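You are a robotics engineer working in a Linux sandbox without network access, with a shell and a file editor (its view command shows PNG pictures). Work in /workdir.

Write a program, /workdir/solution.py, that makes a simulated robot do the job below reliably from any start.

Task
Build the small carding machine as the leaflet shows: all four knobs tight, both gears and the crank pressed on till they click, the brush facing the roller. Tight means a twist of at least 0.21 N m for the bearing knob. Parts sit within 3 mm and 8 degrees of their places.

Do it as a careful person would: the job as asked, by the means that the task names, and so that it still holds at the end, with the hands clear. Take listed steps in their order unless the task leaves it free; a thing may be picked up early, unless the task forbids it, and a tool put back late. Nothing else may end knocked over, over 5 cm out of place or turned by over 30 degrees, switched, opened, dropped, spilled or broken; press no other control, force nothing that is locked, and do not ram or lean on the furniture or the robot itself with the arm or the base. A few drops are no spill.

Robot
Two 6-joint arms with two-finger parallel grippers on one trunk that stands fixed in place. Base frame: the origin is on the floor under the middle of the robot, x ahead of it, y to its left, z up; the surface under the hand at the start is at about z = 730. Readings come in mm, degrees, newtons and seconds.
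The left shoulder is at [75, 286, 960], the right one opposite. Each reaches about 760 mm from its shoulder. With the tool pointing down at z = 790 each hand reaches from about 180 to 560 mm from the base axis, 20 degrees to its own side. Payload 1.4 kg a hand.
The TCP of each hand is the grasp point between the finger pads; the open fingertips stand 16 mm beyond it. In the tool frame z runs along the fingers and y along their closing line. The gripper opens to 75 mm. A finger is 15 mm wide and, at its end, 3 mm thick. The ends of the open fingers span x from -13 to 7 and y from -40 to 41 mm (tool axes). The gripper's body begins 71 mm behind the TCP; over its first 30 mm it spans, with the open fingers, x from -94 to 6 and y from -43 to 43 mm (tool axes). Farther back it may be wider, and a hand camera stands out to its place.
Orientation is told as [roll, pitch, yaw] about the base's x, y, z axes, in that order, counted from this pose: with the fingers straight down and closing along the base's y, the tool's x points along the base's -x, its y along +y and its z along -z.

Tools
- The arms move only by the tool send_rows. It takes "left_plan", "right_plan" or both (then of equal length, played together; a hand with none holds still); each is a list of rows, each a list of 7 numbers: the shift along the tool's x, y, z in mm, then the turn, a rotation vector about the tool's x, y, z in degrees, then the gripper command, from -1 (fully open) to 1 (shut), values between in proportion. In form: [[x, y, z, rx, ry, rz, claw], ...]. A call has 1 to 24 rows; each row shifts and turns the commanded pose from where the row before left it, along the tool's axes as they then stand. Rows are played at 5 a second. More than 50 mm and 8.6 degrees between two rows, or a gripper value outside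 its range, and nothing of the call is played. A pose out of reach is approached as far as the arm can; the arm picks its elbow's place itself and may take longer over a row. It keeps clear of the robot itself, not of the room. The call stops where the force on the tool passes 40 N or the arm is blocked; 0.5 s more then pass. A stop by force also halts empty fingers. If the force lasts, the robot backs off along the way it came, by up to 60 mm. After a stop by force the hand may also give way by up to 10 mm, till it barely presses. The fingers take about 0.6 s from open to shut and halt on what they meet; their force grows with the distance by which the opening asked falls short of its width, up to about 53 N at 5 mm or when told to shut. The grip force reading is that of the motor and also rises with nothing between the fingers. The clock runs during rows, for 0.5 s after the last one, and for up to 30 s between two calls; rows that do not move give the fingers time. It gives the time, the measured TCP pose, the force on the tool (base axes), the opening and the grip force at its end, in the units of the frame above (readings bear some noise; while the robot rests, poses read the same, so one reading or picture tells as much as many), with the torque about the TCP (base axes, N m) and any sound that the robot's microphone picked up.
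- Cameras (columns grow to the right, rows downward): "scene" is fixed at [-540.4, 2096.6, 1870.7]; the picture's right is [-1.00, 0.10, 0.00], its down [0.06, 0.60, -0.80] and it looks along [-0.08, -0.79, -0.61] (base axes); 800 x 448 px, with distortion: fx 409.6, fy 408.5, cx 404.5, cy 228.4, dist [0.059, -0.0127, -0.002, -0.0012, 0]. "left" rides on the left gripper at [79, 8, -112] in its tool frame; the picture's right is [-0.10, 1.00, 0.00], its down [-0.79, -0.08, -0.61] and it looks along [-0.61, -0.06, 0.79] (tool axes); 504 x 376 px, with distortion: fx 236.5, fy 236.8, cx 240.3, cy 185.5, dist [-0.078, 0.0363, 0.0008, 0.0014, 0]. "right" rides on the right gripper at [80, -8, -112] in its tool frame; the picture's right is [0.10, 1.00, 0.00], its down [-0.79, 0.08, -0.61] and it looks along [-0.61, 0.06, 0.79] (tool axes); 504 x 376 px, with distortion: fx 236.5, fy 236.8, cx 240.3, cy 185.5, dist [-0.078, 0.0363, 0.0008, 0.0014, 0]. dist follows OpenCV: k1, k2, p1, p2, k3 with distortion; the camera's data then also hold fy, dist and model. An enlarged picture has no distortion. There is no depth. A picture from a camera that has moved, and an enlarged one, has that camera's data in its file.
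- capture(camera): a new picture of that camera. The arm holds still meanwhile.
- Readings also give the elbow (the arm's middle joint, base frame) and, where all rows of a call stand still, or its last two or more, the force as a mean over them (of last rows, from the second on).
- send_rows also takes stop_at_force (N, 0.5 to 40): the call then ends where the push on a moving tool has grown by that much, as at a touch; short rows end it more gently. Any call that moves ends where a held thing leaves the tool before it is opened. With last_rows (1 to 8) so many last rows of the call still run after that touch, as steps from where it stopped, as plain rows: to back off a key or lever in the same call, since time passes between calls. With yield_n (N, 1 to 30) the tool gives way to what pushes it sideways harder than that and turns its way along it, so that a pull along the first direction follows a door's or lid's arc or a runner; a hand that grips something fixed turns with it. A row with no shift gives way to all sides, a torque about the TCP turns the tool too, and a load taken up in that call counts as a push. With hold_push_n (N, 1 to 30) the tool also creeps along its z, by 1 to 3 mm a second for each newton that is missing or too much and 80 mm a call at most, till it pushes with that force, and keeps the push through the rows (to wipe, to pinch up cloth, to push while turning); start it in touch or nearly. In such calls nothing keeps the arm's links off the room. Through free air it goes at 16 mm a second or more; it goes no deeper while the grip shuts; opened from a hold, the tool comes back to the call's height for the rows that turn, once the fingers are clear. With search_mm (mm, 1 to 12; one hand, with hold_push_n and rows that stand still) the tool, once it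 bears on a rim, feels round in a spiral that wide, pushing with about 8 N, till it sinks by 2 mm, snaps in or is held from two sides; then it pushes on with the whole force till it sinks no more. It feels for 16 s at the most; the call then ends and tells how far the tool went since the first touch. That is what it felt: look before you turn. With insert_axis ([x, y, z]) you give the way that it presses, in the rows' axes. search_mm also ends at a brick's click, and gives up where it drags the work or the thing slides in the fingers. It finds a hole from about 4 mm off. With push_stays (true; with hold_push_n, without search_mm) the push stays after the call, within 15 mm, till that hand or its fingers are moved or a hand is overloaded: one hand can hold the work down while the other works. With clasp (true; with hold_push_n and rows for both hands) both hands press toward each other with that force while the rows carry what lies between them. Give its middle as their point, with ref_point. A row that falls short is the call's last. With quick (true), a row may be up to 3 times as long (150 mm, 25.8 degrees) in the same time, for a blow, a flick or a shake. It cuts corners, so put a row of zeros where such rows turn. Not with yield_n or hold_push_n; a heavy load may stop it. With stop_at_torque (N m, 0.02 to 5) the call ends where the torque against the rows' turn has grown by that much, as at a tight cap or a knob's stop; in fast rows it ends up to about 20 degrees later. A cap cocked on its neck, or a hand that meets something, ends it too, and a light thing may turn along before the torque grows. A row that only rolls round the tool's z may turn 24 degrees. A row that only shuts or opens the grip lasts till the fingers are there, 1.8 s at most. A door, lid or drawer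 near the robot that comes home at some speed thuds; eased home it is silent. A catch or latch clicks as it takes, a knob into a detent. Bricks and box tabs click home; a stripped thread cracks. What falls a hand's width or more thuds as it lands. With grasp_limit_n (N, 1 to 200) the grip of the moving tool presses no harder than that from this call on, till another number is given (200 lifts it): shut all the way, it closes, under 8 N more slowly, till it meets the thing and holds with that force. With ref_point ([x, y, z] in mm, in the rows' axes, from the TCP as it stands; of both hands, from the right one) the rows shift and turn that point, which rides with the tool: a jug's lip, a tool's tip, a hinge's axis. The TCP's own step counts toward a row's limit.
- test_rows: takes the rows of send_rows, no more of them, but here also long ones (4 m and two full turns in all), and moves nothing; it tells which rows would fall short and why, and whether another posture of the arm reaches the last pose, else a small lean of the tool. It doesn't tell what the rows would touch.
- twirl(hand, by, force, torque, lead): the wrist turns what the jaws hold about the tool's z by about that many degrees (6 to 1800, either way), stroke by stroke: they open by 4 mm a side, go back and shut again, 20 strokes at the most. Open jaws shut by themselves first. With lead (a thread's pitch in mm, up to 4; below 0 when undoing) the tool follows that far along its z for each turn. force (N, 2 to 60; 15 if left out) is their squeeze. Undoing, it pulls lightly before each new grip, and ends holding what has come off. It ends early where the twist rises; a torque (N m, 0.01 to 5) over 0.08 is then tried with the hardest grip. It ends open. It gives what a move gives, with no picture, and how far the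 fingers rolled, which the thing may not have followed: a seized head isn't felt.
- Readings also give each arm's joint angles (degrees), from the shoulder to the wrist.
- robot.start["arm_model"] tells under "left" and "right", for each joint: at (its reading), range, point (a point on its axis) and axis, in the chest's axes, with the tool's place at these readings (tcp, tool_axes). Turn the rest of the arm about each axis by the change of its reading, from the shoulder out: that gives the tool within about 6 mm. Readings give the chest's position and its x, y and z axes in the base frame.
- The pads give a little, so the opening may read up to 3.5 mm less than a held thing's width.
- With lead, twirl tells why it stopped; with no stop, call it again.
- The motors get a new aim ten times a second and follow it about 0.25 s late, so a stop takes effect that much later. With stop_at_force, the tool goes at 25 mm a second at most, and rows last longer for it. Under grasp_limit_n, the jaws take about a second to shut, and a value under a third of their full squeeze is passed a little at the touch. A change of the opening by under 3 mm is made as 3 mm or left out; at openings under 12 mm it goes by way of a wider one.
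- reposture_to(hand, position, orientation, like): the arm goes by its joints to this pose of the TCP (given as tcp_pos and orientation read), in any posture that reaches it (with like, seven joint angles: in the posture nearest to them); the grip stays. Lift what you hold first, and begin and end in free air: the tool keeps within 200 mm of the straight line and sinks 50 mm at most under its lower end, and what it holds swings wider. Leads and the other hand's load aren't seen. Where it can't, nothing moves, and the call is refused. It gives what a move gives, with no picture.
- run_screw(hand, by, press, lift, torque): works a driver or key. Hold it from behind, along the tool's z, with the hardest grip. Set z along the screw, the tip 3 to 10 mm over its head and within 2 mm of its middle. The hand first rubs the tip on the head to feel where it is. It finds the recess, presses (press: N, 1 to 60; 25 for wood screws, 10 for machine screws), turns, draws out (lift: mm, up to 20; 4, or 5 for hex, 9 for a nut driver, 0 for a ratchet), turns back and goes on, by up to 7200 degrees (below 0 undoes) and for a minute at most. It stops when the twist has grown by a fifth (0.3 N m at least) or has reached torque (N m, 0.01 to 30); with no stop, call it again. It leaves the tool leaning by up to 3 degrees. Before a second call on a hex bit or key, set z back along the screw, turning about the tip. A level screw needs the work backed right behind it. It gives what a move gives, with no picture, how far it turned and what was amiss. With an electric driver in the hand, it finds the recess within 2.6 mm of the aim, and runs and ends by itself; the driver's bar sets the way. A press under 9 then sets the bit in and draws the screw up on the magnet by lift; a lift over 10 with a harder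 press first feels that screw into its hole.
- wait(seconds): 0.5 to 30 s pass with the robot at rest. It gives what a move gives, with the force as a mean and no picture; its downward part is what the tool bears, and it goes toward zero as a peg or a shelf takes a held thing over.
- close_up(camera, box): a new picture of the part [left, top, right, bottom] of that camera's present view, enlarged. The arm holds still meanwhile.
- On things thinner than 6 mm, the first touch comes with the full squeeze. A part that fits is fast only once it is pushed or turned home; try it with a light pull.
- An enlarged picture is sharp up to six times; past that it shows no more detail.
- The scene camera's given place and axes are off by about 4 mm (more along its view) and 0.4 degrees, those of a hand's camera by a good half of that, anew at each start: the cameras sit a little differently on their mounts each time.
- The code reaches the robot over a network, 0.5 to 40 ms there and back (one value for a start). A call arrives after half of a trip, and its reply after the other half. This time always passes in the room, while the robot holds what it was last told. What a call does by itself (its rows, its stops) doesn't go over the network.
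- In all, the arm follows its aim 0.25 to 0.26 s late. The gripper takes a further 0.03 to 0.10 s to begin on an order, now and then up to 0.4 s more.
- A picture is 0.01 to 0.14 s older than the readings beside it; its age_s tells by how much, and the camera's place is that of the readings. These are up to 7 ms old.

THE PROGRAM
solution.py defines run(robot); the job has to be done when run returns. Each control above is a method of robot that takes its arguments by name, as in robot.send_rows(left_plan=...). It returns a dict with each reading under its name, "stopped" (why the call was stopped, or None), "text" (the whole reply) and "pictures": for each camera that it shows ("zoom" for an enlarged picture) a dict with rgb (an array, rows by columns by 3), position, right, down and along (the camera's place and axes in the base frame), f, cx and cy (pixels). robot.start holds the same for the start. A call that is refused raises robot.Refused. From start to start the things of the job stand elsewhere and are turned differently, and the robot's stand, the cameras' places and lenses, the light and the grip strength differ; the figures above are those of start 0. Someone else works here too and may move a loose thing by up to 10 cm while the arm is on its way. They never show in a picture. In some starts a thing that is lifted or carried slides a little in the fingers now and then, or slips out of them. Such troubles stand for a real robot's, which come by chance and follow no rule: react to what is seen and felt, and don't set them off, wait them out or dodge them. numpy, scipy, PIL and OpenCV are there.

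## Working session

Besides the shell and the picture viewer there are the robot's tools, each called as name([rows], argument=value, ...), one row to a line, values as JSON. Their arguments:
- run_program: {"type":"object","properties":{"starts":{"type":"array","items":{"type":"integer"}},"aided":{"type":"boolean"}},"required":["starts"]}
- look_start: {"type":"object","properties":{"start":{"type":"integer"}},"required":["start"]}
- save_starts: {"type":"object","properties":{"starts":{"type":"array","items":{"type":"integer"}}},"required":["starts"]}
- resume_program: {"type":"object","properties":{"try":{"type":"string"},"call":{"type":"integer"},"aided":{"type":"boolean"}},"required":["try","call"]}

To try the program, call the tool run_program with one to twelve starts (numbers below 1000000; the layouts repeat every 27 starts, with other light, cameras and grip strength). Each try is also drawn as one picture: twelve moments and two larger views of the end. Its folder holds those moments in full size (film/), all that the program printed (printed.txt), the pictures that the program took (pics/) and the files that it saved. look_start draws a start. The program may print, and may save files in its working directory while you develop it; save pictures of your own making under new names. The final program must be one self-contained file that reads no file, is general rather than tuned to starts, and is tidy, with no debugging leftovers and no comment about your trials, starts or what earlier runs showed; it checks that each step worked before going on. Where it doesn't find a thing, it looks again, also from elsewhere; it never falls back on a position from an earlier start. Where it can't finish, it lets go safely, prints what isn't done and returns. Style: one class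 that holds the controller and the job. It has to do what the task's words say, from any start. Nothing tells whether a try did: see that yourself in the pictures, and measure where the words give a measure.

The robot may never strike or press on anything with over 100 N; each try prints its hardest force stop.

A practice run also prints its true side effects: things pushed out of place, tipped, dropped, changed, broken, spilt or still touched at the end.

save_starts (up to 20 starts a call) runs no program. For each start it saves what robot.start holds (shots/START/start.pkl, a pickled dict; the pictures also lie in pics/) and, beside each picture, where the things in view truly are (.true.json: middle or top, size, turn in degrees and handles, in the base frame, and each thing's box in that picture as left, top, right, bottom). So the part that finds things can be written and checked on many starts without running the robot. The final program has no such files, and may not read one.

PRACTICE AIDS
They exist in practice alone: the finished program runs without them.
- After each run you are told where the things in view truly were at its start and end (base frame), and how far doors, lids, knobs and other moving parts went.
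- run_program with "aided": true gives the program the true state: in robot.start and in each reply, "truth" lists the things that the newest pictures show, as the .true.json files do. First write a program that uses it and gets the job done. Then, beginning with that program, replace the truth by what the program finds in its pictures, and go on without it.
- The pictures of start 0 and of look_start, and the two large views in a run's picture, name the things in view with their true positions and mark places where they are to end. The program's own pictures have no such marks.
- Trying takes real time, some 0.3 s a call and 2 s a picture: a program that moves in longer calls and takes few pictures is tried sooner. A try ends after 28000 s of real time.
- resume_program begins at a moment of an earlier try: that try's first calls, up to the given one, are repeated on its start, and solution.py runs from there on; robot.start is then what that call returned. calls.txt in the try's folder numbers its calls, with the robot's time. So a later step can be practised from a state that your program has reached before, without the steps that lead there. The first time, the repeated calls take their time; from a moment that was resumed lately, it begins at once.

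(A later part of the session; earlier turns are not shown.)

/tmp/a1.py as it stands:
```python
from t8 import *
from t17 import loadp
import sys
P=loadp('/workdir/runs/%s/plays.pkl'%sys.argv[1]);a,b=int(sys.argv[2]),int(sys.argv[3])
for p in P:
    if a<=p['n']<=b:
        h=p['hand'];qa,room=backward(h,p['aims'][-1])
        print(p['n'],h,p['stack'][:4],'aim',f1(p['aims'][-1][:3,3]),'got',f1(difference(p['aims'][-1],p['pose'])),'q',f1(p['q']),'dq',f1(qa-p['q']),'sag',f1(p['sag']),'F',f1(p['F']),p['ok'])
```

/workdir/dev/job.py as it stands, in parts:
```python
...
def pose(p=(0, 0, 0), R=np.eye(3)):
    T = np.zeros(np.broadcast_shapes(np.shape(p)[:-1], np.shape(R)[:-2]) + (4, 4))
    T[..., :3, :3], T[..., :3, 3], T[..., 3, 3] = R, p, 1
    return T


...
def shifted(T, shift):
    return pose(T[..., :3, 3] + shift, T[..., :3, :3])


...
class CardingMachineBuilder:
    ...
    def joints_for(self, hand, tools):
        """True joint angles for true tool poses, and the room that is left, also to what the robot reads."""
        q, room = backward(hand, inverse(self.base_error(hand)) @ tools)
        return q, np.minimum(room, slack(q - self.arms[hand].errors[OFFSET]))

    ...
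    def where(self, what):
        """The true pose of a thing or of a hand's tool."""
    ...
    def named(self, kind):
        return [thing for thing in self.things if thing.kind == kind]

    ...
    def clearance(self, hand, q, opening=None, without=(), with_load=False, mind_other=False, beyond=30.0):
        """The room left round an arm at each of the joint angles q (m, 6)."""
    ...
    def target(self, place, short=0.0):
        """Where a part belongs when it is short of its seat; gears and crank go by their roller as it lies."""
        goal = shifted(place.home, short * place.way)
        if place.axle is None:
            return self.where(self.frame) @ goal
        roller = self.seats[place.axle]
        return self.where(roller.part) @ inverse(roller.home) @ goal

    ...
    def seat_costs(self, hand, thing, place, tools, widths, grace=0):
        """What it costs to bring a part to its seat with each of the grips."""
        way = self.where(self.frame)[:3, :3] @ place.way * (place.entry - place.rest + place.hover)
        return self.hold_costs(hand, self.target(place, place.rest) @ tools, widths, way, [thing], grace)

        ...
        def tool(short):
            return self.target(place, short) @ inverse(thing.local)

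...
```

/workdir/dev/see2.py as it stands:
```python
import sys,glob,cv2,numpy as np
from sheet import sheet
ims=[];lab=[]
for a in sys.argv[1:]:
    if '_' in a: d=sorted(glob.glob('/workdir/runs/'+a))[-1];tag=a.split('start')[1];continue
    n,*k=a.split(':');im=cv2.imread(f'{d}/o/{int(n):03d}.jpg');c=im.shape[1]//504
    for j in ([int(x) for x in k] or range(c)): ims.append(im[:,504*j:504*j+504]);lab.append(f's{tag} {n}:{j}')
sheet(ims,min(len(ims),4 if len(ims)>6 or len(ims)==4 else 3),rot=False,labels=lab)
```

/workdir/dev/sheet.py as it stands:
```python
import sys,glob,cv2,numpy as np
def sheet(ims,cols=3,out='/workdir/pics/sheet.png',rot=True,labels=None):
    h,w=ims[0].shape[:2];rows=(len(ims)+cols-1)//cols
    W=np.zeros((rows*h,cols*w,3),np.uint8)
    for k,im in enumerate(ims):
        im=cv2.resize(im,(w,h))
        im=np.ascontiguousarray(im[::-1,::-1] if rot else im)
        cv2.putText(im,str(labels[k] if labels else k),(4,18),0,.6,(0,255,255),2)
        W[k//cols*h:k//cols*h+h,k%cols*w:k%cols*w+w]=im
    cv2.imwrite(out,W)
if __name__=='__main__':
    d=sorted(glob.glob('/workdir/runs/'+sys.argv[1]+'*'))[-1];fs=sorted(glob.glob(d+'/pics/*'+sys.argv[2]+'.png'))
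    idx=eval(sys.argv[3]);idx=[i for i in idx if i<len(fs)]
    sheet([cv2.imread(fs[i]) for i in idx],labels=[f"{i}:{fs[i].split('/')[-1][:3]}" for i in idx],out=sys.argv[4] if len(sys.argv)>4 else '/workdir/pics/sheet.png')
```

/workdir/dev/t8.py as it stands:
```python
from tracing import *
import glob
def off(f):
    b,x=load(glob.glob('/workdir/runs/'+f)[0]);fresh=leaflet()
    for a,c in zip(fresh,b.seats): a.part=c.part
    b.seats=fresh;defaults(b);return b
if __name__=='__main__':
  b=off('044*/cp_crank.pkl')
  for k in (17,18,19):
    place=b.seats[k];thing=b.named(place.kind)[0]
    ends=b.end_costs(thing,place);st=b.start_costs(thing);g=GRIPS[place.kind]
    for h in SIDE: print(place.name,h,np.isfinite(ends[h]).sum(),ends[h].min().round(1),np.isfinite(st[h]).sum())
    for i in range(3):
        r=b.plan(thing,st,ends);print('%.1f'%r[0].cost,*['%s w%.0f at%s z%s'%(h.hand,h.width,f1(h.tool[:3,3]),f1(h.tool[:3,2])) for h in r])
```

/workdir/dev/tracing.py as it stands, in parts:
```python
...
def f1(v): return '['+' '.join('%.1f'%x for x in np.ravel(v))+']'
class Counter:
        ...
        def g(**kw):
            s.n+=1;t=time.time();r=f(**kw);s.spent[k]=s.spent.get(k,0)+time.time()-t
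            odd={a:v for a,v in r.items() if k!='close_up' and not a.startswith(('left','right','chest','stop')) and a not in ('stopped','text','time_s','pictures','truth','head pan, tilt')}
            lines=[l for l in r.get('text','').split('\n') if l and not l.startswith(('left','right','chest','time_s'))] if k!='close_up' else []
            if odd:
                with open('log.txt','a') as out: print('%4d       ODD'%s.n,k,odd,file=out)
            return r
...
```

```bash
cd /workdir/dev; export PYTHONPATH=/workdir/dev:$PYTHONPATH; n=$(grep -n "CHECKPOINT crank$" ../runs/056_start38/log.txt | cut -d: -f1); sed -n "$n,+95p" ../runs/056_start38/log.txt | grep -v "real \|CHECKPOINT" | sed -E 's/ cam (\[[^]]*\] ?)+//' | cut -c1-170; grep -rh "left the tool" ../runs/*/log.txt ../runs/*/printed.txt | cut -c1-250 | sort | uniq | head
```

```text
1065  1628  offset short [62.5] entry 13 aside [236.0]
1065  1628  plan crank 13.5 right at[-1.0 -6.1 37.1] z[0.0 0.8 -0.6] left at[-8.4 0.0 -10.0] z[0.6 0.0 0.8]
1065  1628  > grasp crank
1067  1631   fingers right 18 -> 17.4
1071  1639   settle right 1 miss [-1.2 -3.1 1.3]
1072  1639   look#188 r| frame 0.96/45  | crank 0.56/91 [-0.4 0.2 0.3 -0.0 1.0 0.9]
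1078  1645   TROUBLE the right hand is held back
1078  1645  > recover
1082  1656   > find_frame
1084  1658    look#189 r| frame 0.89/209  | crank 0.00/0 [0.0 -0.0 0.0 0.0 0.0 0.0]
1086  1661    look#190 l| frame 0.87/260  | crank 0.00/0 [0.0 0.0 -0.0 0.0 0.0 0.0]
1086  1661    frame at [-0.0 -0.2 -0.0 -0.1 -0.1 -0.1]
1086  1661  offset short [63.0] entry 13 aside [235.9]
1086  1661  plan crank 24.0 right at[-4.4 0.0 41.4] z[0.3 0.0 -0.9] left at[13.0 0.0 0.0] z[-1.0 0.0 -0.0] right at[-36.4 0.0 47.8] z[0.6 0.0 0.8]
1086  1661  > grasp crank
1087  1670   fingers right 23 -> 23.3
1090  1674   settle right 1 miss [-0.7 0.1 1.9]
1091  1674   look#191 r| frame 0.96/133  | crank 0.39/58 [-0.0 0.0 0.0 -0.0 -0.0 -0.0]
1091  1674   look#192 r| frame 0.96/133  | crank 0.38/68 [-0.0 0.0 0.0 -0.0 -0.0 -0.0]
1091  1674   look#193 r| frame 0.96/133  | crank 0.43/66 [-0.0 0.0 0.0 -0.0 -0.0 -0.0]
1091  1674   TROUBLE the crank is not where it was
1091  1674  > recover
1094  1681   > find_frame
1096  1684    look#194 r| frame 0.89/210  | crank 0.00/0 [0.0 -0.0 -0.0 0.0 0.0 0.0]
1098  1687    look#195 l| frame 0.88/255  | crank 0.00/0 [-0.0 0.0 -0.0 -0.0 -0.0 -0.0]
1098  1687    frame at [0.0 -0.1 -0.1 -0.1 -0.1 -0.1]
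1098  1687  > inspect crank
1100  1696   look#196 r| frame 0.00/0  | crank 0.78/71 [-1.6 2.2 1.1 -0.7 0.8 -0.9]
1102  1700   mistrust right
1102  1700   look#197 r| frame 0.00/0  | crank 0.49/140 [0.2 -0.8 -0.5 -0.6 -0.0 -0.5]
1102  1700   find crank True 0.58 [480.6 -307.8 776.6] up [-0.1 0.0 1.0]
1102  1700  offset short [61.5] entry 13 aside [233.7]
1102  1700  plan crank 18.4 right at[-1.0 -6.1 37.1] z[0.0 0.8 -0.6] left at[-9.5 0.0 -5.5] z[0.9 0.0 0.5]
1102  1700  > grasp crank
1103  1704   fingers right 18 -> 17.4
1106  1709   settle right 1 miss [-2.3 -2.4 1.1]
1107  1709   look#198 r| frame 0.98/50  | crank 0.57/82 [-1.7 -0.3 0.4 0.4 1.6 0.7]
1114  1715   settle right 7 miss [-0.2 1.5 3.1]
1115  1715   look#199 r| frame 0.97/33  | crank 0.59/74 [0.1 0.8 0.3 -0.9 0.4 -0.4]
1122  1721   settle right 7 miss [1.0 1.0 2.3]
1123  1722   fingers right 0 -> 8.1
1125  1724   look#200 r| frame 0.99/10  | crank 0.86/33 [-0.8 0.1 0.7 -0.2 -0.8 0.1]
1125  1724  plan crank 16.0 right at[-1.1 -5.8 40.1] z[-0.0 0.8 -0.6] left at[-10.3 0.0 -3.8] z[0.9 0.0 0.3]
1125  1724  > hand_over crank
1128  1732   TROUBLE stopped in row 13 (right hand): the held thing left the tool
1128  1732  > recover
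1129  1733   fingers right 10 -> 10.0
1130  1736   > find_frame
1132  1738    look#201 r| frame 0.87/203  | crank 0.01/20 [0.0 -0.0 0.0 0.0 0.0 -0.0]
1134  1741    look#202 l| frame 0.88/253  | crank 0.05/41 [-0.0 0.0 -0.0 -0.0 -0.0 -0.0]
1134  1741    frame at [0.2 -0.1 -0.2 -0.1 -0.1 -0.0]
1134  1741  > inspect crank
1136  1751   mistrust right
1136  1751   look#203 r| frame 0.81/106  | crank 0.00/128 [0.0 -0.0 0.0 -0.0 -0.0 -0.0]
1138  1754   mistrust right
1138  1754   look#204 r| frame 0.82/231  | crank 0.01/125 [-0.0 -0.0 -0.0 -0.0 -0.0 0.0]
1138  1754   find crank False 0.01 [591.4 -261.8 750.2] up [-1.0 -0.1 0.3]
1140  1760   look#205 r| frame 0.89/151  | crank 0.01/256 [-0.0 0.0 0.0 -0.0 0.0 -0.0]
1142  1765   look#206 r| frame 0.82/139  | crank 0.01/256 [0.0 -0.0 -0.0 0.0 -0.0 0.0]
1142  1765   find crank True 0.73 [477.7 -278.3 763.5] up [0.1 1.0 -0.2]
1142  1765  > inspect crank
1144  1770   look#207 r| frame 0.00/0  | crank 0.68/140 [-0.4 1.2 0.2 -0.7 0.1 -0.0]
1146  1772   look#208 r| frame 0.00/0  | crank 0.70/133 [0.4 -0.5 0.6 0.0 -0.3 0.4]
1146  1772   find crank True 0.68 [477.8 -277.9 763.8] up [0.1 1.0 -0.2]
1146  1772  offset short [68.8] entry 13 aside [225.4]
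1146  1772  plan crank 33.2 right at[-1.0 -7.9 30.6] z[0.0 1.0 0.2] left at[-7.1 0.0 -8.4] z[0.6 0.0 0.8]
1146  1772  > grasp crank
1147  1779   fingers right 18 -> 17.0
1150  1783   settle right 1 miss [1.7 0.5 1.6]
1151  1783   look#209 r| frame 0.92/27  | crank 0.66/63 [-0.0 -0.7 0.3 -0.1 1.6 -0.2]
1152  1785   settle right 1 miss [0.4 0.1 1.3]
1153  1785   look#210 r| frame 0.95/10  | crank 0.55/57 [-0.1 0.7 0.5 -0.8 0.3 -0.5]
1154  1786   settle right 1 miss [-0.7 -0.3 0.5]
1155  1786   fingers right 0 -> 8.1
1157  1788   look#211 r| frame 0.87/16  | crank 0.76/36 [-1.1 -0.1 -2.8 0.1 1.9 -0.2]
1157  1788  plan crank 21.9 right at[-0.9 -6.7 29.4] z[-0.0 1.0 0.2] left at[-7.1 0.0 -8.4] z[0.6 0.0 0.8]
1157  1788  > hand_over crank
1160  1797   > grasp crank
1161  1798    fingers left 33 -> 32.6
1164  1805    settle left 1 miss [-2.0 -1.9 -0.2]
1166  1805    look#212 lr| frame 0.85/121  | crank 0.88/95 [-0.5 0.2 2.4 -0.2 -1.4 -0.1]
1169  1809    settle left 3 miss [-0.3 0.5 -1.5]
1171  1809    look#213 lr| frame 0.83/98  | crank 0.87/80 [0.0 -0.3 0.3 0.0 -0.2 -0.5]
1172  1810    settle left 1 miss [-0.4 0.6 -1.4]
1173  1811    fingers left 0 -> 20.7
1174  1812    fingers right 18 -> 18.1
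 134   236   STOP left row 5 (left hand): the held thing left the tool; the commanded pose i F [1.6 0.8 -1.0] [0.4 -0.2 -1.1]  q [1.3 6.1 109.7 63.5 69.9 -91.8]
 201   265   STOP left row 4 (left hand): the held thing left the tool; the commanded pose i F [2.0 0.6 -0.8] [1.2 -0.4 1.0]  q [4.1 49.3 71.1 52.2 34.1 -77.5]
 361   394   STOP right stopped in row 4 (right hand): the held thing left the tool; the commanded pose is now the measured one None right joints allow a turn about the tool's z of: [130.0, -110.0] stopped in row 4 (right hand): the held thing left t
 805  1009   TROUBLE stopped in row 6 (left hand): the held thing left the tool
1128  1732   TROUBLE stopped in row 13 (right hand): the held thing left the tool
crank: stopped in row 13 (right hand): the held thing left the tool
near left washer: stopped in row 6 (left hand): the held thing left the tool
```

```bash
cd /workdir/dev; export PYTHONPATH=/workdir/dev:$PYTHONPATH; python3 /tmp/a1.py 056_start38 1072 1080 | cut -c1-250;  python3 /tmp/a1.py 056_start38 1124 1141 | cut -c1-250; cd ..; python3 dev/see2.py 056_start38 188 198 199 200
```

```text
1073 right ['trace', 'trace', 'glide', 'settle'] aim [344.9 -318.1 789.4] got [0.9 -2.9 6.0 0.4 -0.1 -0.6] q [-32.2 49.2 107.9 53.8 47.6 43.7] dq [0.5 0.6 0.3 -1.3 0.3 0.2] sag [0.0 0.0 0.0 0.0 0.0 0.0] F [0.1 -2.0 0.5] True
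1074 right ['trace', 'trace', 'glide', 'settle'] aim [344.3 -316.6 784.9] got [1.7 -4.0 10.0 0.8 -0.2 -0.9] q [-32.2 49.3 107.9 53.6 47.5 43.7] dq [0.8 1.0 0.5 -2.0 0.6 0.4] sag [0.4 0.5 0.2 -0.9 0.2 0.2] F [-1.0 -0.8 4.6] True
1075 right ['trace', 'trace', 'glide', 'settle'] aim [343.4 -315.0 780.9] got [3.2 -4.3 13.9 1.3 -0.3 -1.0] q [-31.9 49.5 107.7 53.7 47.3 43.6] dq [0.9 1.2 0.8 -2.9 1.2 0.7] sag [0.7 0.9 0.4 -1.7 0.6 0.4] F [-0.4 -1.7 6.5] True
1076 right ['trace', 'trace', 'glide', 'settle'] aim [342.1 -314.5 776.9] got [4.5 -4.4 17.6 1.8 -0.4 -1.4] q [-31.9 49.5 107.9 53.5 47.2 43.8] dq [1.0 1.5 1.0 -3.7 1.7 0.7] sag [0.8 1.1 0.8 -2.7 1.0 0.6] F [-1.1 -3.1 8.0] True
1077 right ['trace', 'trace', 'glide', 'settle'] aim [340.9 -314.3 773.2] got [5.6 -3.9 20.9 2.4 -0.5 -1.7] q [-31.8 49.5 108.0 53.4 47.1 43.8] dq [1.0 1.7 1.1 -4.3 2.4 0.8] sag [0.9 1.4 1.0 -3.4 1.6 0.7] F [-1.3 -2.8 8.3] True
1078 right ['ease', 'settle', 'settle', 'grasp'] aim [346.5 -318.2 794.1] got [0.6 0.3 2.1 0.7 0.2 -0.3] q [-31.9 49.6 107.7 54.0 46.6 43.8] dq [0.1 -0.2 0.3 -0.7 0.5 0.1] sag [0.0 0.0 0.0 0.0 0.0 0.0] F [2.0 -1.7 -2.0] True
1079 left ['trace', 'trace', 'glide', 'go_to'] aim [372.4 -93.3 874.3] got [-2.5 -1.2 -3.6 0.1 0.4 0.1] q [62.6 29.6 112.9 -12.0 135.2 51.0] dq [-0.3 -0.5 0.3 -0.5 -0.1 -0.8] sag [-0.2 -0.1 0.4 -0.7 -0.1 -0.7] F [2.1 -3.5 -1.8] True
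1080 left ['follow', 'go_to', 'rest', 'withdraw'] aim [282.6 323.8 1015.0] got [-0.1 -2.7 -0.6 0.1 0.0 0.1] q [-4.5 -17.8 111.4 67.6 90.1 -4.5] dq [-0.7 0.1 -0.3 0.2 -0.3 -0.7] sag [0.0 0.0 0.0 0.0 0.0 0.0] F [1.8 0.2 1.4] True
1124 right ['trace', 'trace', 'glide', 'grasp'] aim [345.2 -320.2 792.6] got [0.4 7.0 2.6 2.4 0.3 -0.4] q [-29.8 45.1 111.3 49.4 50.5 47.3] dq [-0.5 -0.7 -0.1 -0.6 2.2 -0.1] sag [0.7 2.4 0.7 -7.3 5.5 1.0] F [3.1 2.4 -1.7] True
1126 left ['follow', 'go_to', 'rest', 'hand_over'] aim [282.6 323.3 1014.8] got [-2.1 -3.3 -2.5 -0.3 0.3 -0.1] q [-4.5 -18.0 111.9 67.6 89.7 -4.8] dq [-0.6 0.4 -0.8 0.2 0.0 -0.6] sag [0.0 0.0 0.0 0.0 0.0 0.0] F [-1.0 -0.3 -1.2] True
1127 right ['trace', 'trace', 'glide', 'go_to'] aim [346.7 -320.8 809.4] got [-0.6 10.3 -12.9 1.8 1.3 -0.5] q [-27.8 42.3 112.2 48.4 54.3 49.8] dq [-1.2 -2.7 -0.7 2.2 1.5 -1.4] sag [0.7 2.4 0.7 -7.3 5.5 1.0] F [1.1 10.0 -9.0] True
1128 right ['follow', 'go_to', 'travel', 'hand_over'] aim [388.6 86.2 992.7] got [43.1 -338.1 -111.4 80.2 96.9 -101.0] q [-7.2 17.0 115.2 24.5 58.4 10.5] dq [65.2 -4.7 6.1 -41.0 42.3 -107.5] sag [0.0 0.0 0.0 0.0 0.0 0.0] F [-0.1 0.3 0.9] None
1129 right ['fingers', 'fingers', 'withdraw', 'recover'] aim [431.7 -251.9 881.3] got [-0.1 0.1 0.0 -0.1 0.1 -0.1] q [-7.1 17.0 115.1 24.7 58.5 10.6] dq [-0.1 -0.0 0.0 -0.1 -0.1 -0.1] sag [0.0 0.0 0.0 0.0 0.0 0.0] F [-0.6 -0.4 -0.2] True
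1130 right ['follow', 'go_to', 'rest', 'withdraw'] aim [277.2 -318.3 1012.9] got [0.2 0.7 -1.2 0.3 -0.0 -0.3] q [-5.9 -17.4 111.5 68.9 86.6 -6.6] dq [0.1 -0.0 -0.3 0.3 0.3 -0.3] sag [0.0 0.0 0.0 0.0 0.0 0.0] F [-0.2 -0.2 -0.1] True
1131 right ['follow', 'go_to', 'travel', 'look_at'] aim [362.2 -84.9 1011.0] got [-0.7 -2.2 -0.6 -0.3 0.0 -0.2] q [28.5 2.2 99.2 49.4 84.0 35.7] dq [0.2 0.2 -0.3 -0.1 -0.2 0.0] sag [0.0 0.0 0.0 0.0 0.0 0.0] F [-1.1 -1.3 0.0] True
1133 left ['follow', 'go_to', 'travel', 'look_at'] aim [302.1 141.6 1018.0] got [-2.3 -1.6 -2.3 -0.1 0.1 0.0] q [19.9 -23.8 124.5 38.5 69.0 13.0] dq [-0.5 0.3 -0.7 0.5 -0.2 -0.5] sag [0.0 0.0 0.0 0.0 0.0 0.0] F [1.3 -0.4 1.5] True
1135 right ['follow', 'go_to', 'travel', 'look_at'] aim [459.4 -275.3 830.5] got [-0.0 -0.1 2.0 0.0 -0.3 0.2] q [-5.1 40.4 85.9 52.8 79.4 42.3] dq [0.0 0.3 -0.2 -0.0 -0.0 0.2] sag [0.0 0.0 0.0 0.0 0.0 0.0] F [2.2 0.9 0.3] True
1137 right ['follow', 'go_to', 'travel', 'look_at'] aim [459.4 -290.8 825.8] got [-0.0 0.6 1.1 -0.2 -0.2 -0.1] q [-11.4 46.5 81.1 55.4 52.7 -19.6] dq [-0.2 0.5 -0.4 0.4 -0.2 -0.3] sag [0.0 0.0 0.0 0.0 0.0 0.0] F [-3.2 0.9 0.9] True
1139 right ['follow', 'go_to', 'travel', 'look_at'] aim [370.2 -140.5 909.8] got [-0.4 -0.3 -1.1 -0.0 0.3 -0.0] q [39.3 34.9 81.0 73.9 122.6 26.8] dq [0.0 -0.2 0.1 -0.1 0.1 -0.0] sag [0.0 0.0 0.0 0.0 0.0 0.0] F [-1.9 -3.3 -1.0] True
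1141 right ['follow', 'go_to', 'travel', 'look_at'] aim [435.1 -253.2 955.8] got [-1.1 -0.4 -1.9 -0.1 0.4 -0.2] q [14.9 17.9 90.4 69.7 93.2 -106.8] dq [0.0 -0.2 -0.1 -0.1 -0.0 -0.1] sag [0.0 0.0 0.0 0.0 0.0 0.0] F [-1.3 -0.1 -0.9] True
```

View /workdir/pics/sheet.png

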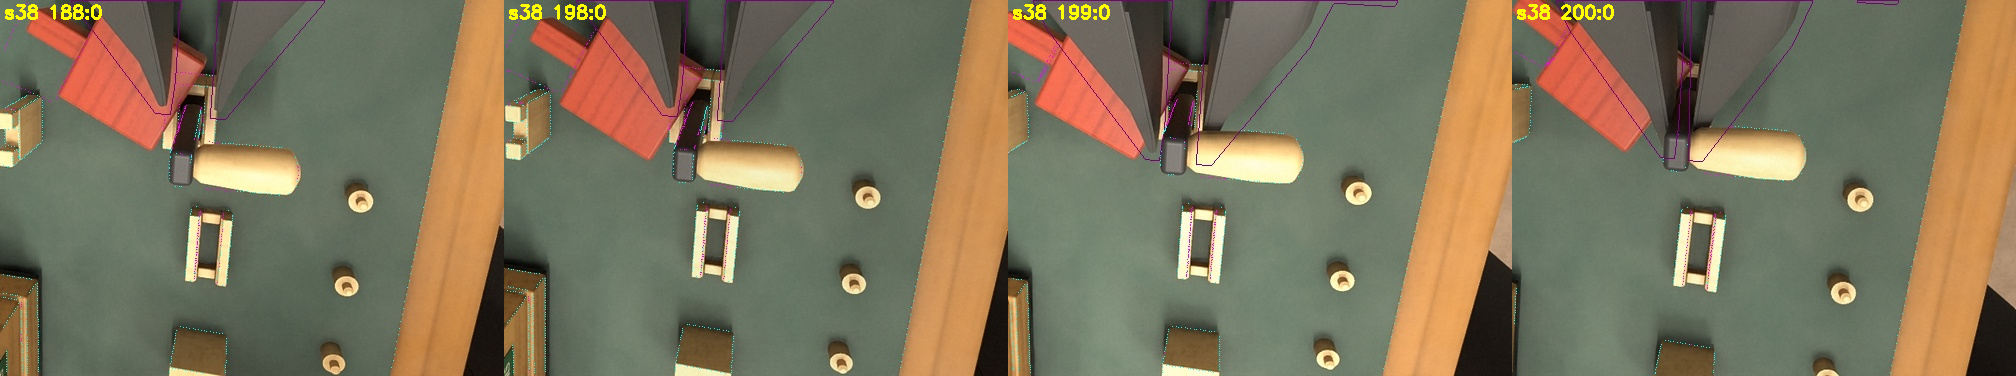

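```bash
cd /workdir/dev; export PYTHONPATH=/workdir/dev:$PYTHONPATH; cat > /tmp/a4.py <<'EOF'
from t8 import *
import glob
for r in ('056_start44','056_start48','056_start42','055_start33','056_start40','056_start51','056_start46','056_start29','056_start35'):
    b=off(r+'/cp_far_cap.pkl');place=b.seats[5];thing=b.named('cap')[0];g=GRIPS['cap']
    F=b.where(b.frame);print(r,'frame',f1(F[:3,3]),'bench',f1(b.where(b.bench)[:3,3]))
    for h in SIDE:
        c=b.seat_costs(h,thing,place,g.tool,g.width)
        tools=b.target(place)@g.tool;way=Z*43
        st=np.stack([tools,tools@pose(-BACK_OFF*Z),shifted(tools,way/2),shifted(tools,way)])
        q,room=b.joints_for(h,st);room=room.min(0)
        gap=np.min([b.clearance(h,qq,g.width+SPARE,[thing],beyond=9) for qq in q],0)
        k=np.argsort(-np.where(gap>0.5,room,-99))[:2]
        print('  ',h,np.isfinite(c).sum(),'%.1f'%c.min(),*['room %.1f gap %.1f at%s z%s'%(room[i],gap[i],f1(g.tool[i,:3,3]),f1(tools[i,:3,2])) for i in k],'off',f1(b.arms[h].errors[OFFSET]))
EOF
python3 /tmp/a4.py; grep -h "plan cap" ../runs/056_start42/log.txt ../runs/055_start33/log.txt | cut -c1-150
```

```text
056_start44 frame [541.4 118.5 738.8] bench [446.4 130.9 738.7]
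   left 0 inf room -2.0 gap 4.0 at[0.0 88.8 7.4] z[0.0 -0.8 -0.6] room -7.8 gap 5.0 at[0.0 91.5 9.6] z[0.0 -0.8 -0.6] off [-1.3 -0.3 0.0 -0.1 -1.4 -1.9]
   right 0 inf room -65.9 gap 2.0 at[-0.0 -85.8 10.0] z[-0.0 0.5 -0.9] room -66.1 gap 3.0 at[-0.0 -87.5 13.0] z[-0.0 0.5 -0.9] off [0.7 0.2 -0.1 -5.1 -0.6 -0.2]
056_start48 frame [538.3 111.9 738.8] bench [443.5 125.7 738.9]
   left 0 inf room -11.2 gap 4.0 at[0.0 88.8 7.4] z[0.0 -0.8 -0.6] room -17.7 gap 5.0 at[0.0 91.5 9.6] z[0.0 -0.8 -0.6] off [-0.2 -0.5 0.6 -0.9 1.3 0.3]
   right 0 inf room -57.3 gap 3.0 at[-0.0 -87.5 13.0] z[-0.0 0.5 -0.9] room -58.5 gap 1.0 at[-0.0 -82.0 11.3] z[-0.0 0.2 -1.0] off [0.6 0.7 0.3 -2.8 1.1 0.3]
056_start42 frame [531.9 -29.8 740.5] bench [436.9 -17.5 740.3]
   left 6 8.3 room 30.1 gap 4.0 at[0.0 90.0 5.8] z[0.0 -0.9 -0.5] room 29.6 gap 5.0 at[0.0 93.0 7.5] z[0.0 -0.9 -0.5] off [-0.7 0.6 -0.1 3.5 1.8 -1.9]
   right 0 inf room -215.8 gap -56.0 at[-0.0 -69.8 -2.6] z[-0.0 1.0 0.2] room -11.2 gap -8.0 at[-0.0 -69.1 5.1] z[-0.0 0.9 -0.3] off [1.1 -0.1 -0.4 -1.2 0.9 -0.9]
055_start33 frame [523.1 102.2 741.6] bench [428.3 117.9 741.4]
   left 5 9.2 room 13.1 gap 1.0 at[0.0 87.5 13.0] z[-0.0 -0.5 -0.9] room 12.1 gap 4.0 at[0.0 88.8 7.4] z[-0.0 -0.8 -0.6] off [0.2 -0.6 0.0 2.1 -1.1 -1.1]
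   right 0 inf room -60.8 gap 1.0 at[-0.0 -85.1 14.1] z[0.0 0.3 -0.9] room -60.9 gap 4.0 at[-0.0 -80.0 11.5] z[0.0 0.0 -1.0] off [-0.4 0.2 -0.1 4.0 -0.7 1.0]
056_start40 frame [527.8 77.2 739.7] bench [480.3 87.3 739.7]
   left 17 1.3 room 51.6 gap 4.0 at[0.0 88.8 7.4] z[0.1 -0.8 -0.6] room 51.1 gap 5.0 at[0.0 91.5 9.6] z[0.1 -0.8 -0.6] off [-1.6 0.2 1.1 1.7 -0.6 0.2]
   right 0 inf room -76.3 gap -16.0 at[-0.0 -66.5 -0.0] z[-0.2 1.0 0.0] room -14.7 gap -16.0 at[-0.0 -65.8 3.9] z[-0.2 0.9 -0.3] off [1.1 0.5 -0.3 0.5 -1.3 -1.6]
056_start51 frame [529.2 14.8 739.0] bench [490.4 26.3 739.1]
   left 8 7.3 room 66.7 gap 5.0 at[0.0 88.8 7.4] z[0.2 -0.8 -0.6] room 66.7 gap 5.0 at[0.0 91.5 9.6] z[0.2 -0.8 -0.6] off [-0.4 -0.7 0.7 -0.1 -0.3 0.6]
   right 0 inf room -272.6 gap -22.0 at[-0.0 -69.8 -2.6] z[-0.2 1.0 0.2] room -68.8 gap -21.0 at[-0.0 -69.8 2.6] z[-0.2 1.0 -0.2] off [0.2 0.4 0.1 -1.5 -1.6 -0.6]
056_start46 frame [533.1 158.1 739.9] bench [490.0 167.5 739.6]
   left 20 1.2 room 43.4 gap 5.0 at[0.0 87.4 8.8] z[0.1 -0.6 -0.8] room 42.5 gap 6.0 at[0.0 89.6 11.5] z[0.1 -0.6 -0.8] off [0.4 -0.3 0.3 -0.2 -0.0 -4.6]
   right 0 inf room -32.9 gap -26.0 at[-0.0 -69.8 -2.6] z[-0.2 1.0 0.2] room -122.8 gap -21.0 at[-0.0 -66.3 2.0] z[-0.2 1.0 -0.2] off [-0.7 0.1 0.2 -0.3 -0.4 4.1]
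056_start29 frame [583.5 -30.3 739.4] bench [543.7 -18.5 739.3]
   left 10 7.5 room 88.3 gap 4.0 at[0.0 90.0 5.8] z[0.3 -0.8 -0.5] room 87.4 gap 5.0 at[0.0 93.0 7.5] z[0.3 -0.8 -0.5] off [-1.0 0.3 0.5 0.4 -1.0 -3.4]
   right 0 inf room -327.7 gap -25.0 at[-0.0 -65.8 -3.9] z[-0.4 0.9 0.3] room -501.2 gap -34.0 at[-0.0 -66.5 -0.0] z[-0.4 0.9 -0.0] off [0.8 0.0 -0.1 -2.7 -0.1 -2.1]
056_start35 frame [568.7 -45.3 739.3] bench [531.6 -34.1 739.3]
   left 10 7.6 room 80.3 gap 4.0 at[0.0 90.0 5.8] z[0.3 -0.8 -0.5] room 79.5 gap 5.0 at[0.0 93.0 7.5] z[0.3 -0.8 -0.5] off [-0.4 -0.3 0.4 1.4 -3.1 1.4]
   right 0 inf room -329.9 gap -44.0 at[-0.0 -65.8 -3.9] z[-0.3 0.9 0.3] room -181.1 gap -25.0 at[-0.0 -66.3 2.0] z[-0.3 0.9 -0.2] off [-0.3 0.2 0.6 1.3 -0.5 0.1]
 323   408  plan cap 21.9 right at[-11.3 -2.0 0.0] z[1.0 0.2 0.0] left at[0.0 90.0 5.8] z[0.0 -0.9 -0.5]
 335   423  plan cap 20.6 right at[-11.5 -1.8 0.1] z[1.0 0.2 0.0] left at[0.0 90.0 5.8] z[0.0 -0.9 -0.5]
 357   450  plan cap 7.9 left at[0.1 89.9 5.6] z[0.0 -0.9 -0.5]
 386   482  plan cap 18.6 right at[-0.0 -34.6 11.5] z[0.0 0.6 -0.8] left at[0.0 83.9 10.8] z[0.0 -0.3 -0.9]
 402   500  plan cap 15.0 right at[-0.1 -34.2 11.3] z[-0.0 0.6 -0.8] left at[0.0 83.9 10.8] z[0.0 -0.3 -0.9]
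 425   530  plan cap 7.1 left at[0.2 82.9 10.2] z[0.0 -0.3 -0.9]
 295   372  plan cap 24.8 right at[0.0 28.9 10.8] z[0.0 -0.3 -0.9] left at[-0.0 -87.5 13.0] z[0.0 0.5 -0.9]
 309   390  plan cap 23.2 right at[-0.3 28.6 12.0] z[0.0 -0.4 -0.9] left at[-0.0 -87.5 13.0] z[0.0 0.5 -0.9]
 327   415  plan cap 5.3 left at[-0.1 -88.7 13.5] z[-0.0 0.5 -0.9]
 358   447  plan cap 16.4 right at[0.0 -5.1 14.1] z[0.0 0.3 -0.9] left at[0.0 87.4 8.8] z[0.0 -0.6 -0.8]
 370   462  plan cap 14.2 right at[0.0 -4.7 14.9] z[0.0 0.3 -0.9] left at[0.0 87.4 8.8] z[0.0 -0.6 -0.8]
 390   487  plan cap 1.4 left at[0.0 86.5 7.2] z[-0.0 -0.6 -0.8]
```

```bash
cd /workdir; n=$(grep -n "CHECKPOINT crank$" runs/056_start42/log.txt | cut -d: -f1); sed -n "$n,+75p" runs/056_start42/log.txt | grep -v "real \|CHECKPOINT\|fingers" | sed -E 's/ cam (\[[^]]*\] ?)+//' | cut -c1-170; sed -n 1,36p dev/src/f_finding.py; sed -n '/def inspect/,$p' dev/src/f_finding.py
```

```text
1221  1811  offset short [62.0] entry 13 aside [236.2]
1221  1811  plan crank 13.4 right at[0.7 0.0 41.8] z[-0.2 0.0 -1.0] left at[-10.3 0.0 -3.8] z[0.9 0.0 0.3]
1221  1811  > grasp crank
1226  1820   settle right 0 miss [-0.2 0.5 3.7]
1227  1820   look#206 r| frame 0.94/69  | crank 0.86/34 [-0.0 0.3 0.5 0.2 0.3 -0.2]
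1229  1822   settle right 2 miss [0.3 -0.0 1.2]
1230  1822   look#207 r| frame 0.96/96  | crank 0.86/30 [-0.1 0.1 0.5 0.2 -0.1 -0.1]
1231  1823   settle right 1 miss [0.6 -0.3 0.9]
1234  1826   look#208 r| frame 0.93/116  | crank 0.84/27 [-0.1 0.2 -0.9 -0.2 -0.7 -0.3]
1234  1826  plan crank 15.5 right at[1.6 0.0 41.8] z[-0.2 -0.0 -1.0] left at[-8.4 0.0 -7.1] z[0.8 0.0 0.6]
1234  1826  > hand_over crank
1239  1841   > grasp crank
1242  1847    settle left 0 miss [-0.9 -1.8 -2.2]
1244  1847    look#209 lr| frame 0.88/127  | crank 0.80/72 [-3.9 -0.2 0.4 0.1 -2.7 0.3]
1248  1851    settle left 4 miss [0.7 -0.4 0.5]
1250  1851    look#210 lr| frame 0.89/120  | crank 0.86/44 [-2.6 0.2 -0.7 -0.6 -2.8 0.2]
1252  1853    settle left 2 miss [-0.2 -0.4 0.3]
1257  1857    look#211 lr| frame 0.87/130  | crank 0.85/62 [0.9 0.0 0.1 -0.0 -0.6 0.1]
1257  1857  plan crank 1.6 left at[-7.9 0.0 -8.2] z[0.8 0.0 0.6]
1257  1857  > engage crank crank
1264  1872   look#212 lr| frame 0.90/384  | crank 0.66/169 [2.7 -0.2 -2.6 -0.0 -2.7 -0.5]
1266  1875   settle left 2 miss [0.2 -0.5 -1.7]
1269  1875   look#213 llr| frame 0.90/497  | crank 0.70/263 [1.0 0.2 -2.0 0.6 -2.6 0.1]
1273  1879   settle left 4 miss [0.1 -0.7 0.3]
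1276  1881   look#214 lr| frame 0.90/444  | crank 0.73/172 [-0.2 0.0 -0.3 0.2 0.1 0.0]
1276  1881   offset short [7.1] entry 13 aside [0.4]
1278  1887  stir 1.2 [-5.1 -0.3 -0.8 0.7 1.0 -0.5] -> [-5.0 -0.4 -0.8 1.0 1.1 -0.5]
1278  1887  > release crank frame
1280  1890  > review crank crank
1282  1890   look#215 lr| frame 0.86/464  | crank 0.73/172 [0.0 0.0 0.0 0.0 0.0 0.0]
1282  1890   TROUBLE the crank is not seen in its place
1282  1890  > recover
1285  1898   > find_frame
1287  1901    look#216 r| frame 0.86/285  | crank 0.71/61 [-1.2 -0.0 0.5 -0.1 -4.6 -0.1]
1289  1904    look#217 l| frame 0.88/196  | crank 0.79/61 [0.1 0.1 0.0 0.1 -0.5 0.5]
1289  1904    frame at [0.1 -0.5 0.0 -0.0 -0.0 -0.2]
1289  1904  > inspect crank
1291  1913   look#218 r| frame 0.89/175  | crank 0.61/125 [-0.1 0.1 0.1 -0.3 -0.3 -0.5]
1293  1917   look#219 r| frame 0.64/154  | crank 0.57/120 [0.0 -0.1 -0.1 0.1 -0.0 -0.0]
1293  1917   find crank True 0.60 [544.3 -85.0 790.7] up [0.2 0.0 -1.0]
1293  1917  offset short [6.4] entry 13 aside [0.8]
1293  1917  > press crank crank
1293  1917   TROUBLE there is no room for both hands to press
1293  1917  > recover
1295  1926   > find_frame
1297  1929    look#220 r| frame 0.88/280  | crank 0.73/64 [-0.3 0.6 -0.1 -0.4 -0.2 0.1]
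1299  1932    look#221 l| frame 0.88/196  | crank 0.77/60 [0.1 0.2 0.1 -0.3 0.0 0.3]
1299  1932    frame at [0.1 -0.5 0.0 -0.0 -0.0 -0.2]
1299  1932  offset short [6.5] entry 13 aside [0.2]
1299  1932  > press crank crank
1299  1932   TROUBLE there is no room for both hands to press
1299  1932  > recover
1301  1944   > find_frame
1303  1946    look#222 r| frame 0.88/281  | crank 0.71/64 [-0.1 0.0 0.0 0.0 -0.0 -0.0]
1305  1950    look#223 l| frame 0.87/197  | crank 0.79/59 [0.1 0.1 -0.0 -0.1 -0.0 0.2]
1305  1950    frame at [0.1 -0.4 -0.0 -0.0 -0.0 -0.2]
1305  1950  offset short [6.5] entry 13 aside [0.2]
1305  1950  > press crank crank
1305  1950   TROUBLE there is no room for both hands to press
    # ------------------------------------------------------------ finding

    def surprise(self, view, without=()):
        """On a coarse raster: the depth of what is known, and how much better each stuff explains the colour."""
        tone = tones(cv2.resize(view.rgb, tuple(view.size // 4), interpolation=cv2.INTER_AREA))
        rows, columns = np.indices(tone.shape[:2])
        pixels = np.stack([columns, rows], -1).reshape(-1, 2) * 4 + 1.5
        camera = self.eye(view)
        rays = np.c_[(pixels - view.centre) / view.f, np.ones(len(pixels))] @ camera[:3, :3].T
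        depth, expected = (v.reshape(rows.shape) for v in self.first_hits(camera[:3, 3], rays, without=without))
        likely = np.exp(-mismatch(tone[..., None, :], slice(None)) / 2) / STUFF_SPREAD.prod(2)
        likely = likely.transpose(2, 3, 0, 1)
        likely = likely + 0.1 * likely[:, ::-1] + 0.5 * likely[STUFF['any']].max(0) + 0.2
        known = [likely[k].max(0) * cv2.dilate(np.uint8(expected == k), np.ones((3, 3))) for k in np.unique(expected)]
        ratio = np.clip(np.log(likely / np.max(known, 0)), -3, 3) * self.in_view(view, pixels).reshape(rows.shape)
        ratio = np.where((expected == STUFF['any']) & np.isfinite(depth), np.minimum(ratio, 0), ratio)
        return SimpleNamespace(view=view, camera=camera, rays=rays, depth=depth, ratio=ratio)

    def colour_score(self, model, poses, maps):
        """How well a model's skin at each pose explains colours that nothing known explains; 1 is a full view."""
        skin, score = model.skin, np.zeros(len(poses))
        shaded = (poses[:, 2, :3] @ skin.normal.T < 0.6).astype(int)
        for m in maps:
            relative = inverse(m.camera) @ poses
            middle = carry(relative, [model.centre])[:, 0]
            reach = m.view.size / 2 + (m.view.f * length(model.extent) / np.maximum(middle[:, 2:], 1))
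            near = np.flatnonzero((np.abs(self.project(m.view, middle) - m.view.size / 2) < reach).all(1))
            point = carry(relative[near], skin.point)
            cell = np.floor(self.project(m.view, point) / 4).astype(int)
            inside = ((cell >= 0) & (cell < m.view.size // 4)).all(-1) & (point[..., 2] > 20)
            column, row = np.moveaxis(cell * inside[..., None], -1, 0)
            facing = -(skin.normal @ np.swapaxes(relative[near, :3, :3], 1, 2) * unit(point)).sum(-1)
            shown = inside & (facing > 0) & (point[..., 2] < m.depth[row, column] + 8)
            score[near] += (m.ratio[skin.stuff, shaded[near], row, column] * facing * shown) @ skin.area
        return score / (0.75 * skin.area.sum())

    def inspect(self, thing, views):
        """Add close views, from two new sides, of where a part is thought to lie; then of what is round that place."""
        cloud = carry(self.where(thing), thing.model.cloud)
        middle, size = cloud.mean(0), length(thing.model.extent)
        ground = np.r_[middle[:2], self.where(self.bench)[2, 3] + 15] + 130 * CUBE * [1, 1, 0]
        for points, ranges in ((np.r_[cloud, middle + 30 * CUBE], size + np.array([150, 200, 270])), (ground, (330, 400))):
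            for _ in range(2):
                hand = self.hands_for(points)[0]
                views.append(self.look_at(hand, points, ranges, [thing], [view.sight for view in views]))
            if self.find(thing, views, middle):
                thing.checked = points is not ground and thing.margin > 8
                return
        self.survey()
        if thing.lost:
            raise Trouble(f'the {thing.kind} is not to be seen')

    def make_sure(self, thing):
        """Inspect a part till it has been seen from close by, and it is clear which way up it lies."""
        views = []
        for _ in range(3):
            if not thing.checked and not isinstance(thing.parent, str):
                self.inspect(thing, views)

    def named(self, kind):
        return [thing for thing in self.things if thing.kind == kind]
```

```bash
cd /workdir; python3 dev/see2.py 056_start42 213 215 218 219 220; sed -n '/def candidates/,/def inspect/p' dev/src/f_finding.py | head -5;  sed -n 66,200p dev/src/f_finding.py; sed -n '/def named/,$p' dev/src/f_finding.py | wc -l
```

```text
    def candidates(self, model, views, near=None):
        """Poses at which a thing that has come to rest might lie, by its colours, with their scores."""
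        maps, set_down = [self.surprise(view) for view in views], self.heights()
        level = self.where(self.bench)[2, 3] + np.sort(model.extent)[0]
        common = np.bincount(model.skin.stuff, model.skin.area, len(STUFFS)) > 0.25 * model.skin.area.sum()

    def candidates(self, model, views, near=None):
        """Poses at which a thing that has come to rest might lie, by its colours, with their scores."""
        maps, set_down = [self.surprise(view) for view in views], self.heights()
        level = self.where(self.bench)[2, 3] + np.sort(model.extent)[0]
        common = np.bincount(model.skin.stuff, model.skin.area, len(STUFFS)) > 0.25 * model.skin.area.sum()
        seeds, weights = [], []
        for m in maps:
            ahead = np.minimum((level - m.camera[2, 3]) / np.minimum(m.rays[:, 2], -1e-3), m.depth.ravel())
            seeds.append(m.camera[:3, 3] + ahead[:, None] * m.rays)
            weights.append(np.maximum(cv2.blur(m.ratio[common].max((0, 1)), (2, 2)).ravel(), 0) ** 2 * (ahead / m.view.f) ** 2)
        seeds, weights = np.concatenate(seeds), np.concatenate(weights)
        spot = carry(inverse(self.where(self.bench)), seeds)
        weights = weights * (np.abs(spot[:, 0] - 40) < 260) * (np.abs(spot[:, 1]) < 620)
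        weights *= 1 if near is None else np.exp(-(length(seeds - near) / 150) ** 2)
        if not weights.any():
            return [], []
        count, hull = 4000, ConvexHull(model.hull)
        corners = model.hull[hull.simplices]
        area = length(np.cross(corners[:, 1] - corners[:, 0], corners[:, 2] - corners[:, 0]))
        down = hull.equations[self.random.choice(len(area), count, p=area / area.sum()), :3]
        R = spin(2, self.random.uniform(0, 360, count)) @ turning(
            unit(np.cross(down, -Z) + 1e-6 * X) * np.degrees(np.arccos(np.clip(-down[:, 2:], -1, 1))))
        R[::3] = Rotation.random(len(R[::3]), self.random).as_matrix()
        anchors = model.centre + 0.4 * model.extent * self.random.uniform(-1, 1, (count, 3))
        places = seeds[self.random.choice(len(seeds), count, p=weights / weights.sum())]
        poses, centred = pose(places + (R @ (model.centre - anchors)[..., None])[..., 0], R), pose(-model.centre)
        size = length(model.extent)
        tilt, yaw = np.minimum(12, 300 / size), np.minimum(25, 700 / size)
        found, merit = self.evolve(
            poses, (self.random.uniform(size=count) < 0.25).astype(int),
            lambda T: self.colour_score(model, T @ centred, maps) - 0.004 * (T[:, 2, 3] - level),
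            np.array([3 + size / 12] * 3 + [tilt, tilt, yaw]),
            lambda T, piled: set_down(model, T @ centred, piled) @ inverse(centred), np.array([8 + size / 6] * 3 + [70] * 3))
        return found @ centred, merit

    def try_pose(self, thing, T, views, doubt):
        """Fit a thing to views from a guess. Gives the evidence for it, its support and the state reached."""
        before = self.snapshot()
        self.believe(thing, thing.parent, inverse(self.where(thing.parent)) @ T, doubt)
        thing.support = thing.evidence = 0.0
        self.match(views, self.with_riders(thing))
        trial = SimpleNamespace(evidence=thing.evidence + self.notch_evidence(thing, self.where(thing), views),
                                support=thing.support, pose=self.where(thing), state=self.snapshot())
        self.restore(before)
        return trial

    def notch_evidence(self, thing, T, views):
        """How far the places where a bar at pose T has its notches stand out more than the plain wood beside them."""
        notches, total = thing.model.notches, 0.0
        for view in views if notches else ():
            camera = self.eye(view)
            points = carry(T, notches.point + np.array([0, -12, 12, -24, 24])[:, None, None] * Y)
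            rays, seen = points[:3] - camera[:3, 3], carry(inverse(camera), points)
            pixels = self.project(view, seen)
            free = self.first_hits(camera[:3, 3], rays.reshape(-1, 3), without=[thing])[0].reshape(3, -1) > 1
            shown = (free & self.in_view(view, pixels[:3])).all(0)
            facing = -(notches.normal @ T[:3, :3].T * unit(rays[0])).sum(1)
            smooth = cv2.GaussianBlur(view.rgb, (0, 0), 1)
            tone = tones(cv2.remap(smooth, np.float32(pixels), None, cv2.INTER_LINEAR)) * [1, 1.5, 1.5]
            contrast = length(tone[1:3] - tone[0]).min(0) - length(tone[3:] - tone[1:3]).min(0)
            weight = np.clip(facing * view.f / np.maximum(seen[0, :, 2], 1) - 0.25, 0, 1) * shown
            total += weight @ (np.clip(contrast / 0.12, 0, 1) - 0.25)
        return total

    def best_guise(self, thing, trial, views):
        """The best of a fit and of the fits of the thing's other guises at the same place, and by what margin."""
        centre = pose(thing.model.centre)
        others = [self.try_pose(thing, trial.pose @ centre @ pose(R=R) @ inverse(centre), views, [1.5, 1.5, 1, 3, 3, 1])
                  for R in thing.model.guises[1:]]
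        trials = [trial] + others
        merit = np.array([t.evidence + 0.5 * t.pose[2, 2] for t in trials])
        if thing.left_at:
            upward = (self.where(thing.left_at[0]) @ thing.left_at[1])[2, :3]
            merit += [8 * (t.pose[2, :3] @ upward > 0.9) for t in trials]
        thing.margin = merit.max() - np.sort(np.r_[-np.inf, merit])[-2]
        return trials[merit.argmax()]

    def find(self, thing, views, near=None):
        """Search kept views for a loose thing: by its colours, where it was last, and where a hand left it."""
        model, tried, trials = thing.model, [], []
        guesses = [] if thing.lost else [(self.where(thing), 0.3)]
        if thing.left_at:
            guesses.append((self.where(thing.left_at[0]) @ thing.left_at[1], 0.3))
        thing.lost, thing.parent = True, self.bench
        poses, scores = self.candidates(model, views, near)
        for T, score in zip(poses, scores):
            if score > max(0.15, 0.4 * scores[0]) and len(tried) < 5 and all(
                    distance(model, carry(inverse(other) @ T, model.hull)).max() > 7 for other in tried):
                tried.append(T)
                guesses.append((T, score))
        for T, score in guesses:
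            trial = self.try_pose(thing, T, views, [4, 4, 1.5, 7, 7, min(10, 400 / length(model.extent))])
            trials += [(trial.evidence + 3 * score, trial)] if trial.support > FOUND else []
        best = self.best_guise(thing, max(trials, key=lambda item: item[0])[1], views) if trials else None
        thing.lost = best is None or best.support < FOUND or best.evidence < 1.5
        if not thing.lost:
            self.restore(best.state)
            self.loosen(thing, [1, 1, 0.5, 1, 1, 0.5])
            thing.support = best.support
        return not thing.lost

    def find_bench(self, views):
        """Find the board by its colours, then let its edges and those of the things on it set the arms right."""
        maps = [self.surprise(view) for view in views]
        marks = [(MODELS['bench'], np.eye(4), 4)] + [(t.model, t.local, 1) for t in (self.frame, self.named('large gear')[0])]
        x, y, yaw = grid(np.arange(300, 720, 40), np.arange(-320, 400, 40), np.arange(-24, 25, 8))
        poses, _ = self.evolve(pose(np.c_[x, y, 0 * x + BOARD_HEIGHT], spin(2, yaw)), 0 * x,
                               lambda T: sum(share * self.colour_score(m, T @ local, maps) for m, local, share in marks),
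                               np.array([20, 20, 0, 0, 0, 3]), lambda T, _: T, np.array([40] * 3 + [8] * 3))
        start = self.snapshot()
        for T in poses:
            self.bench.local = T
            for thing in self.things:
                thing.lost = False
            if all(self.match([view], self.things)[0] > LIKELY for view in views):
                return True
            self.restore(start)
        for thing in self.things:
            thing.lost = True
        return False

    def find_frame(self):
        """Look at the frame with both cameras and fit it anew, since it may have been moved. Gives the views."""
        frame, views = self.frame, []
        points = carry(self.where(frame), frame.model.centre + (frame.model.extent + [40, 0, 0]) * CUBE * [1, 1, 0.5])
        last, slide = self.where(frame), np.array([1, 1, 0, 0, 0, 0.35])
        for hand in 2 * self.hands_for(points):
            if len(views) < 2:
                self.believe(frame, self.bench, frame.local, 4 * slide)
                with contextlib.suppress(Trouble):
                    views.append(self.look_at(hand, points, (300, 380, 460), self.with_riders(frame), [v.sight for v in views]))
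        if not views:
            raise Trouble('there is no place to see the frame from')
        maps = [self.surprise(view, without=self.with_riders(frame)) for view in views]
3
```

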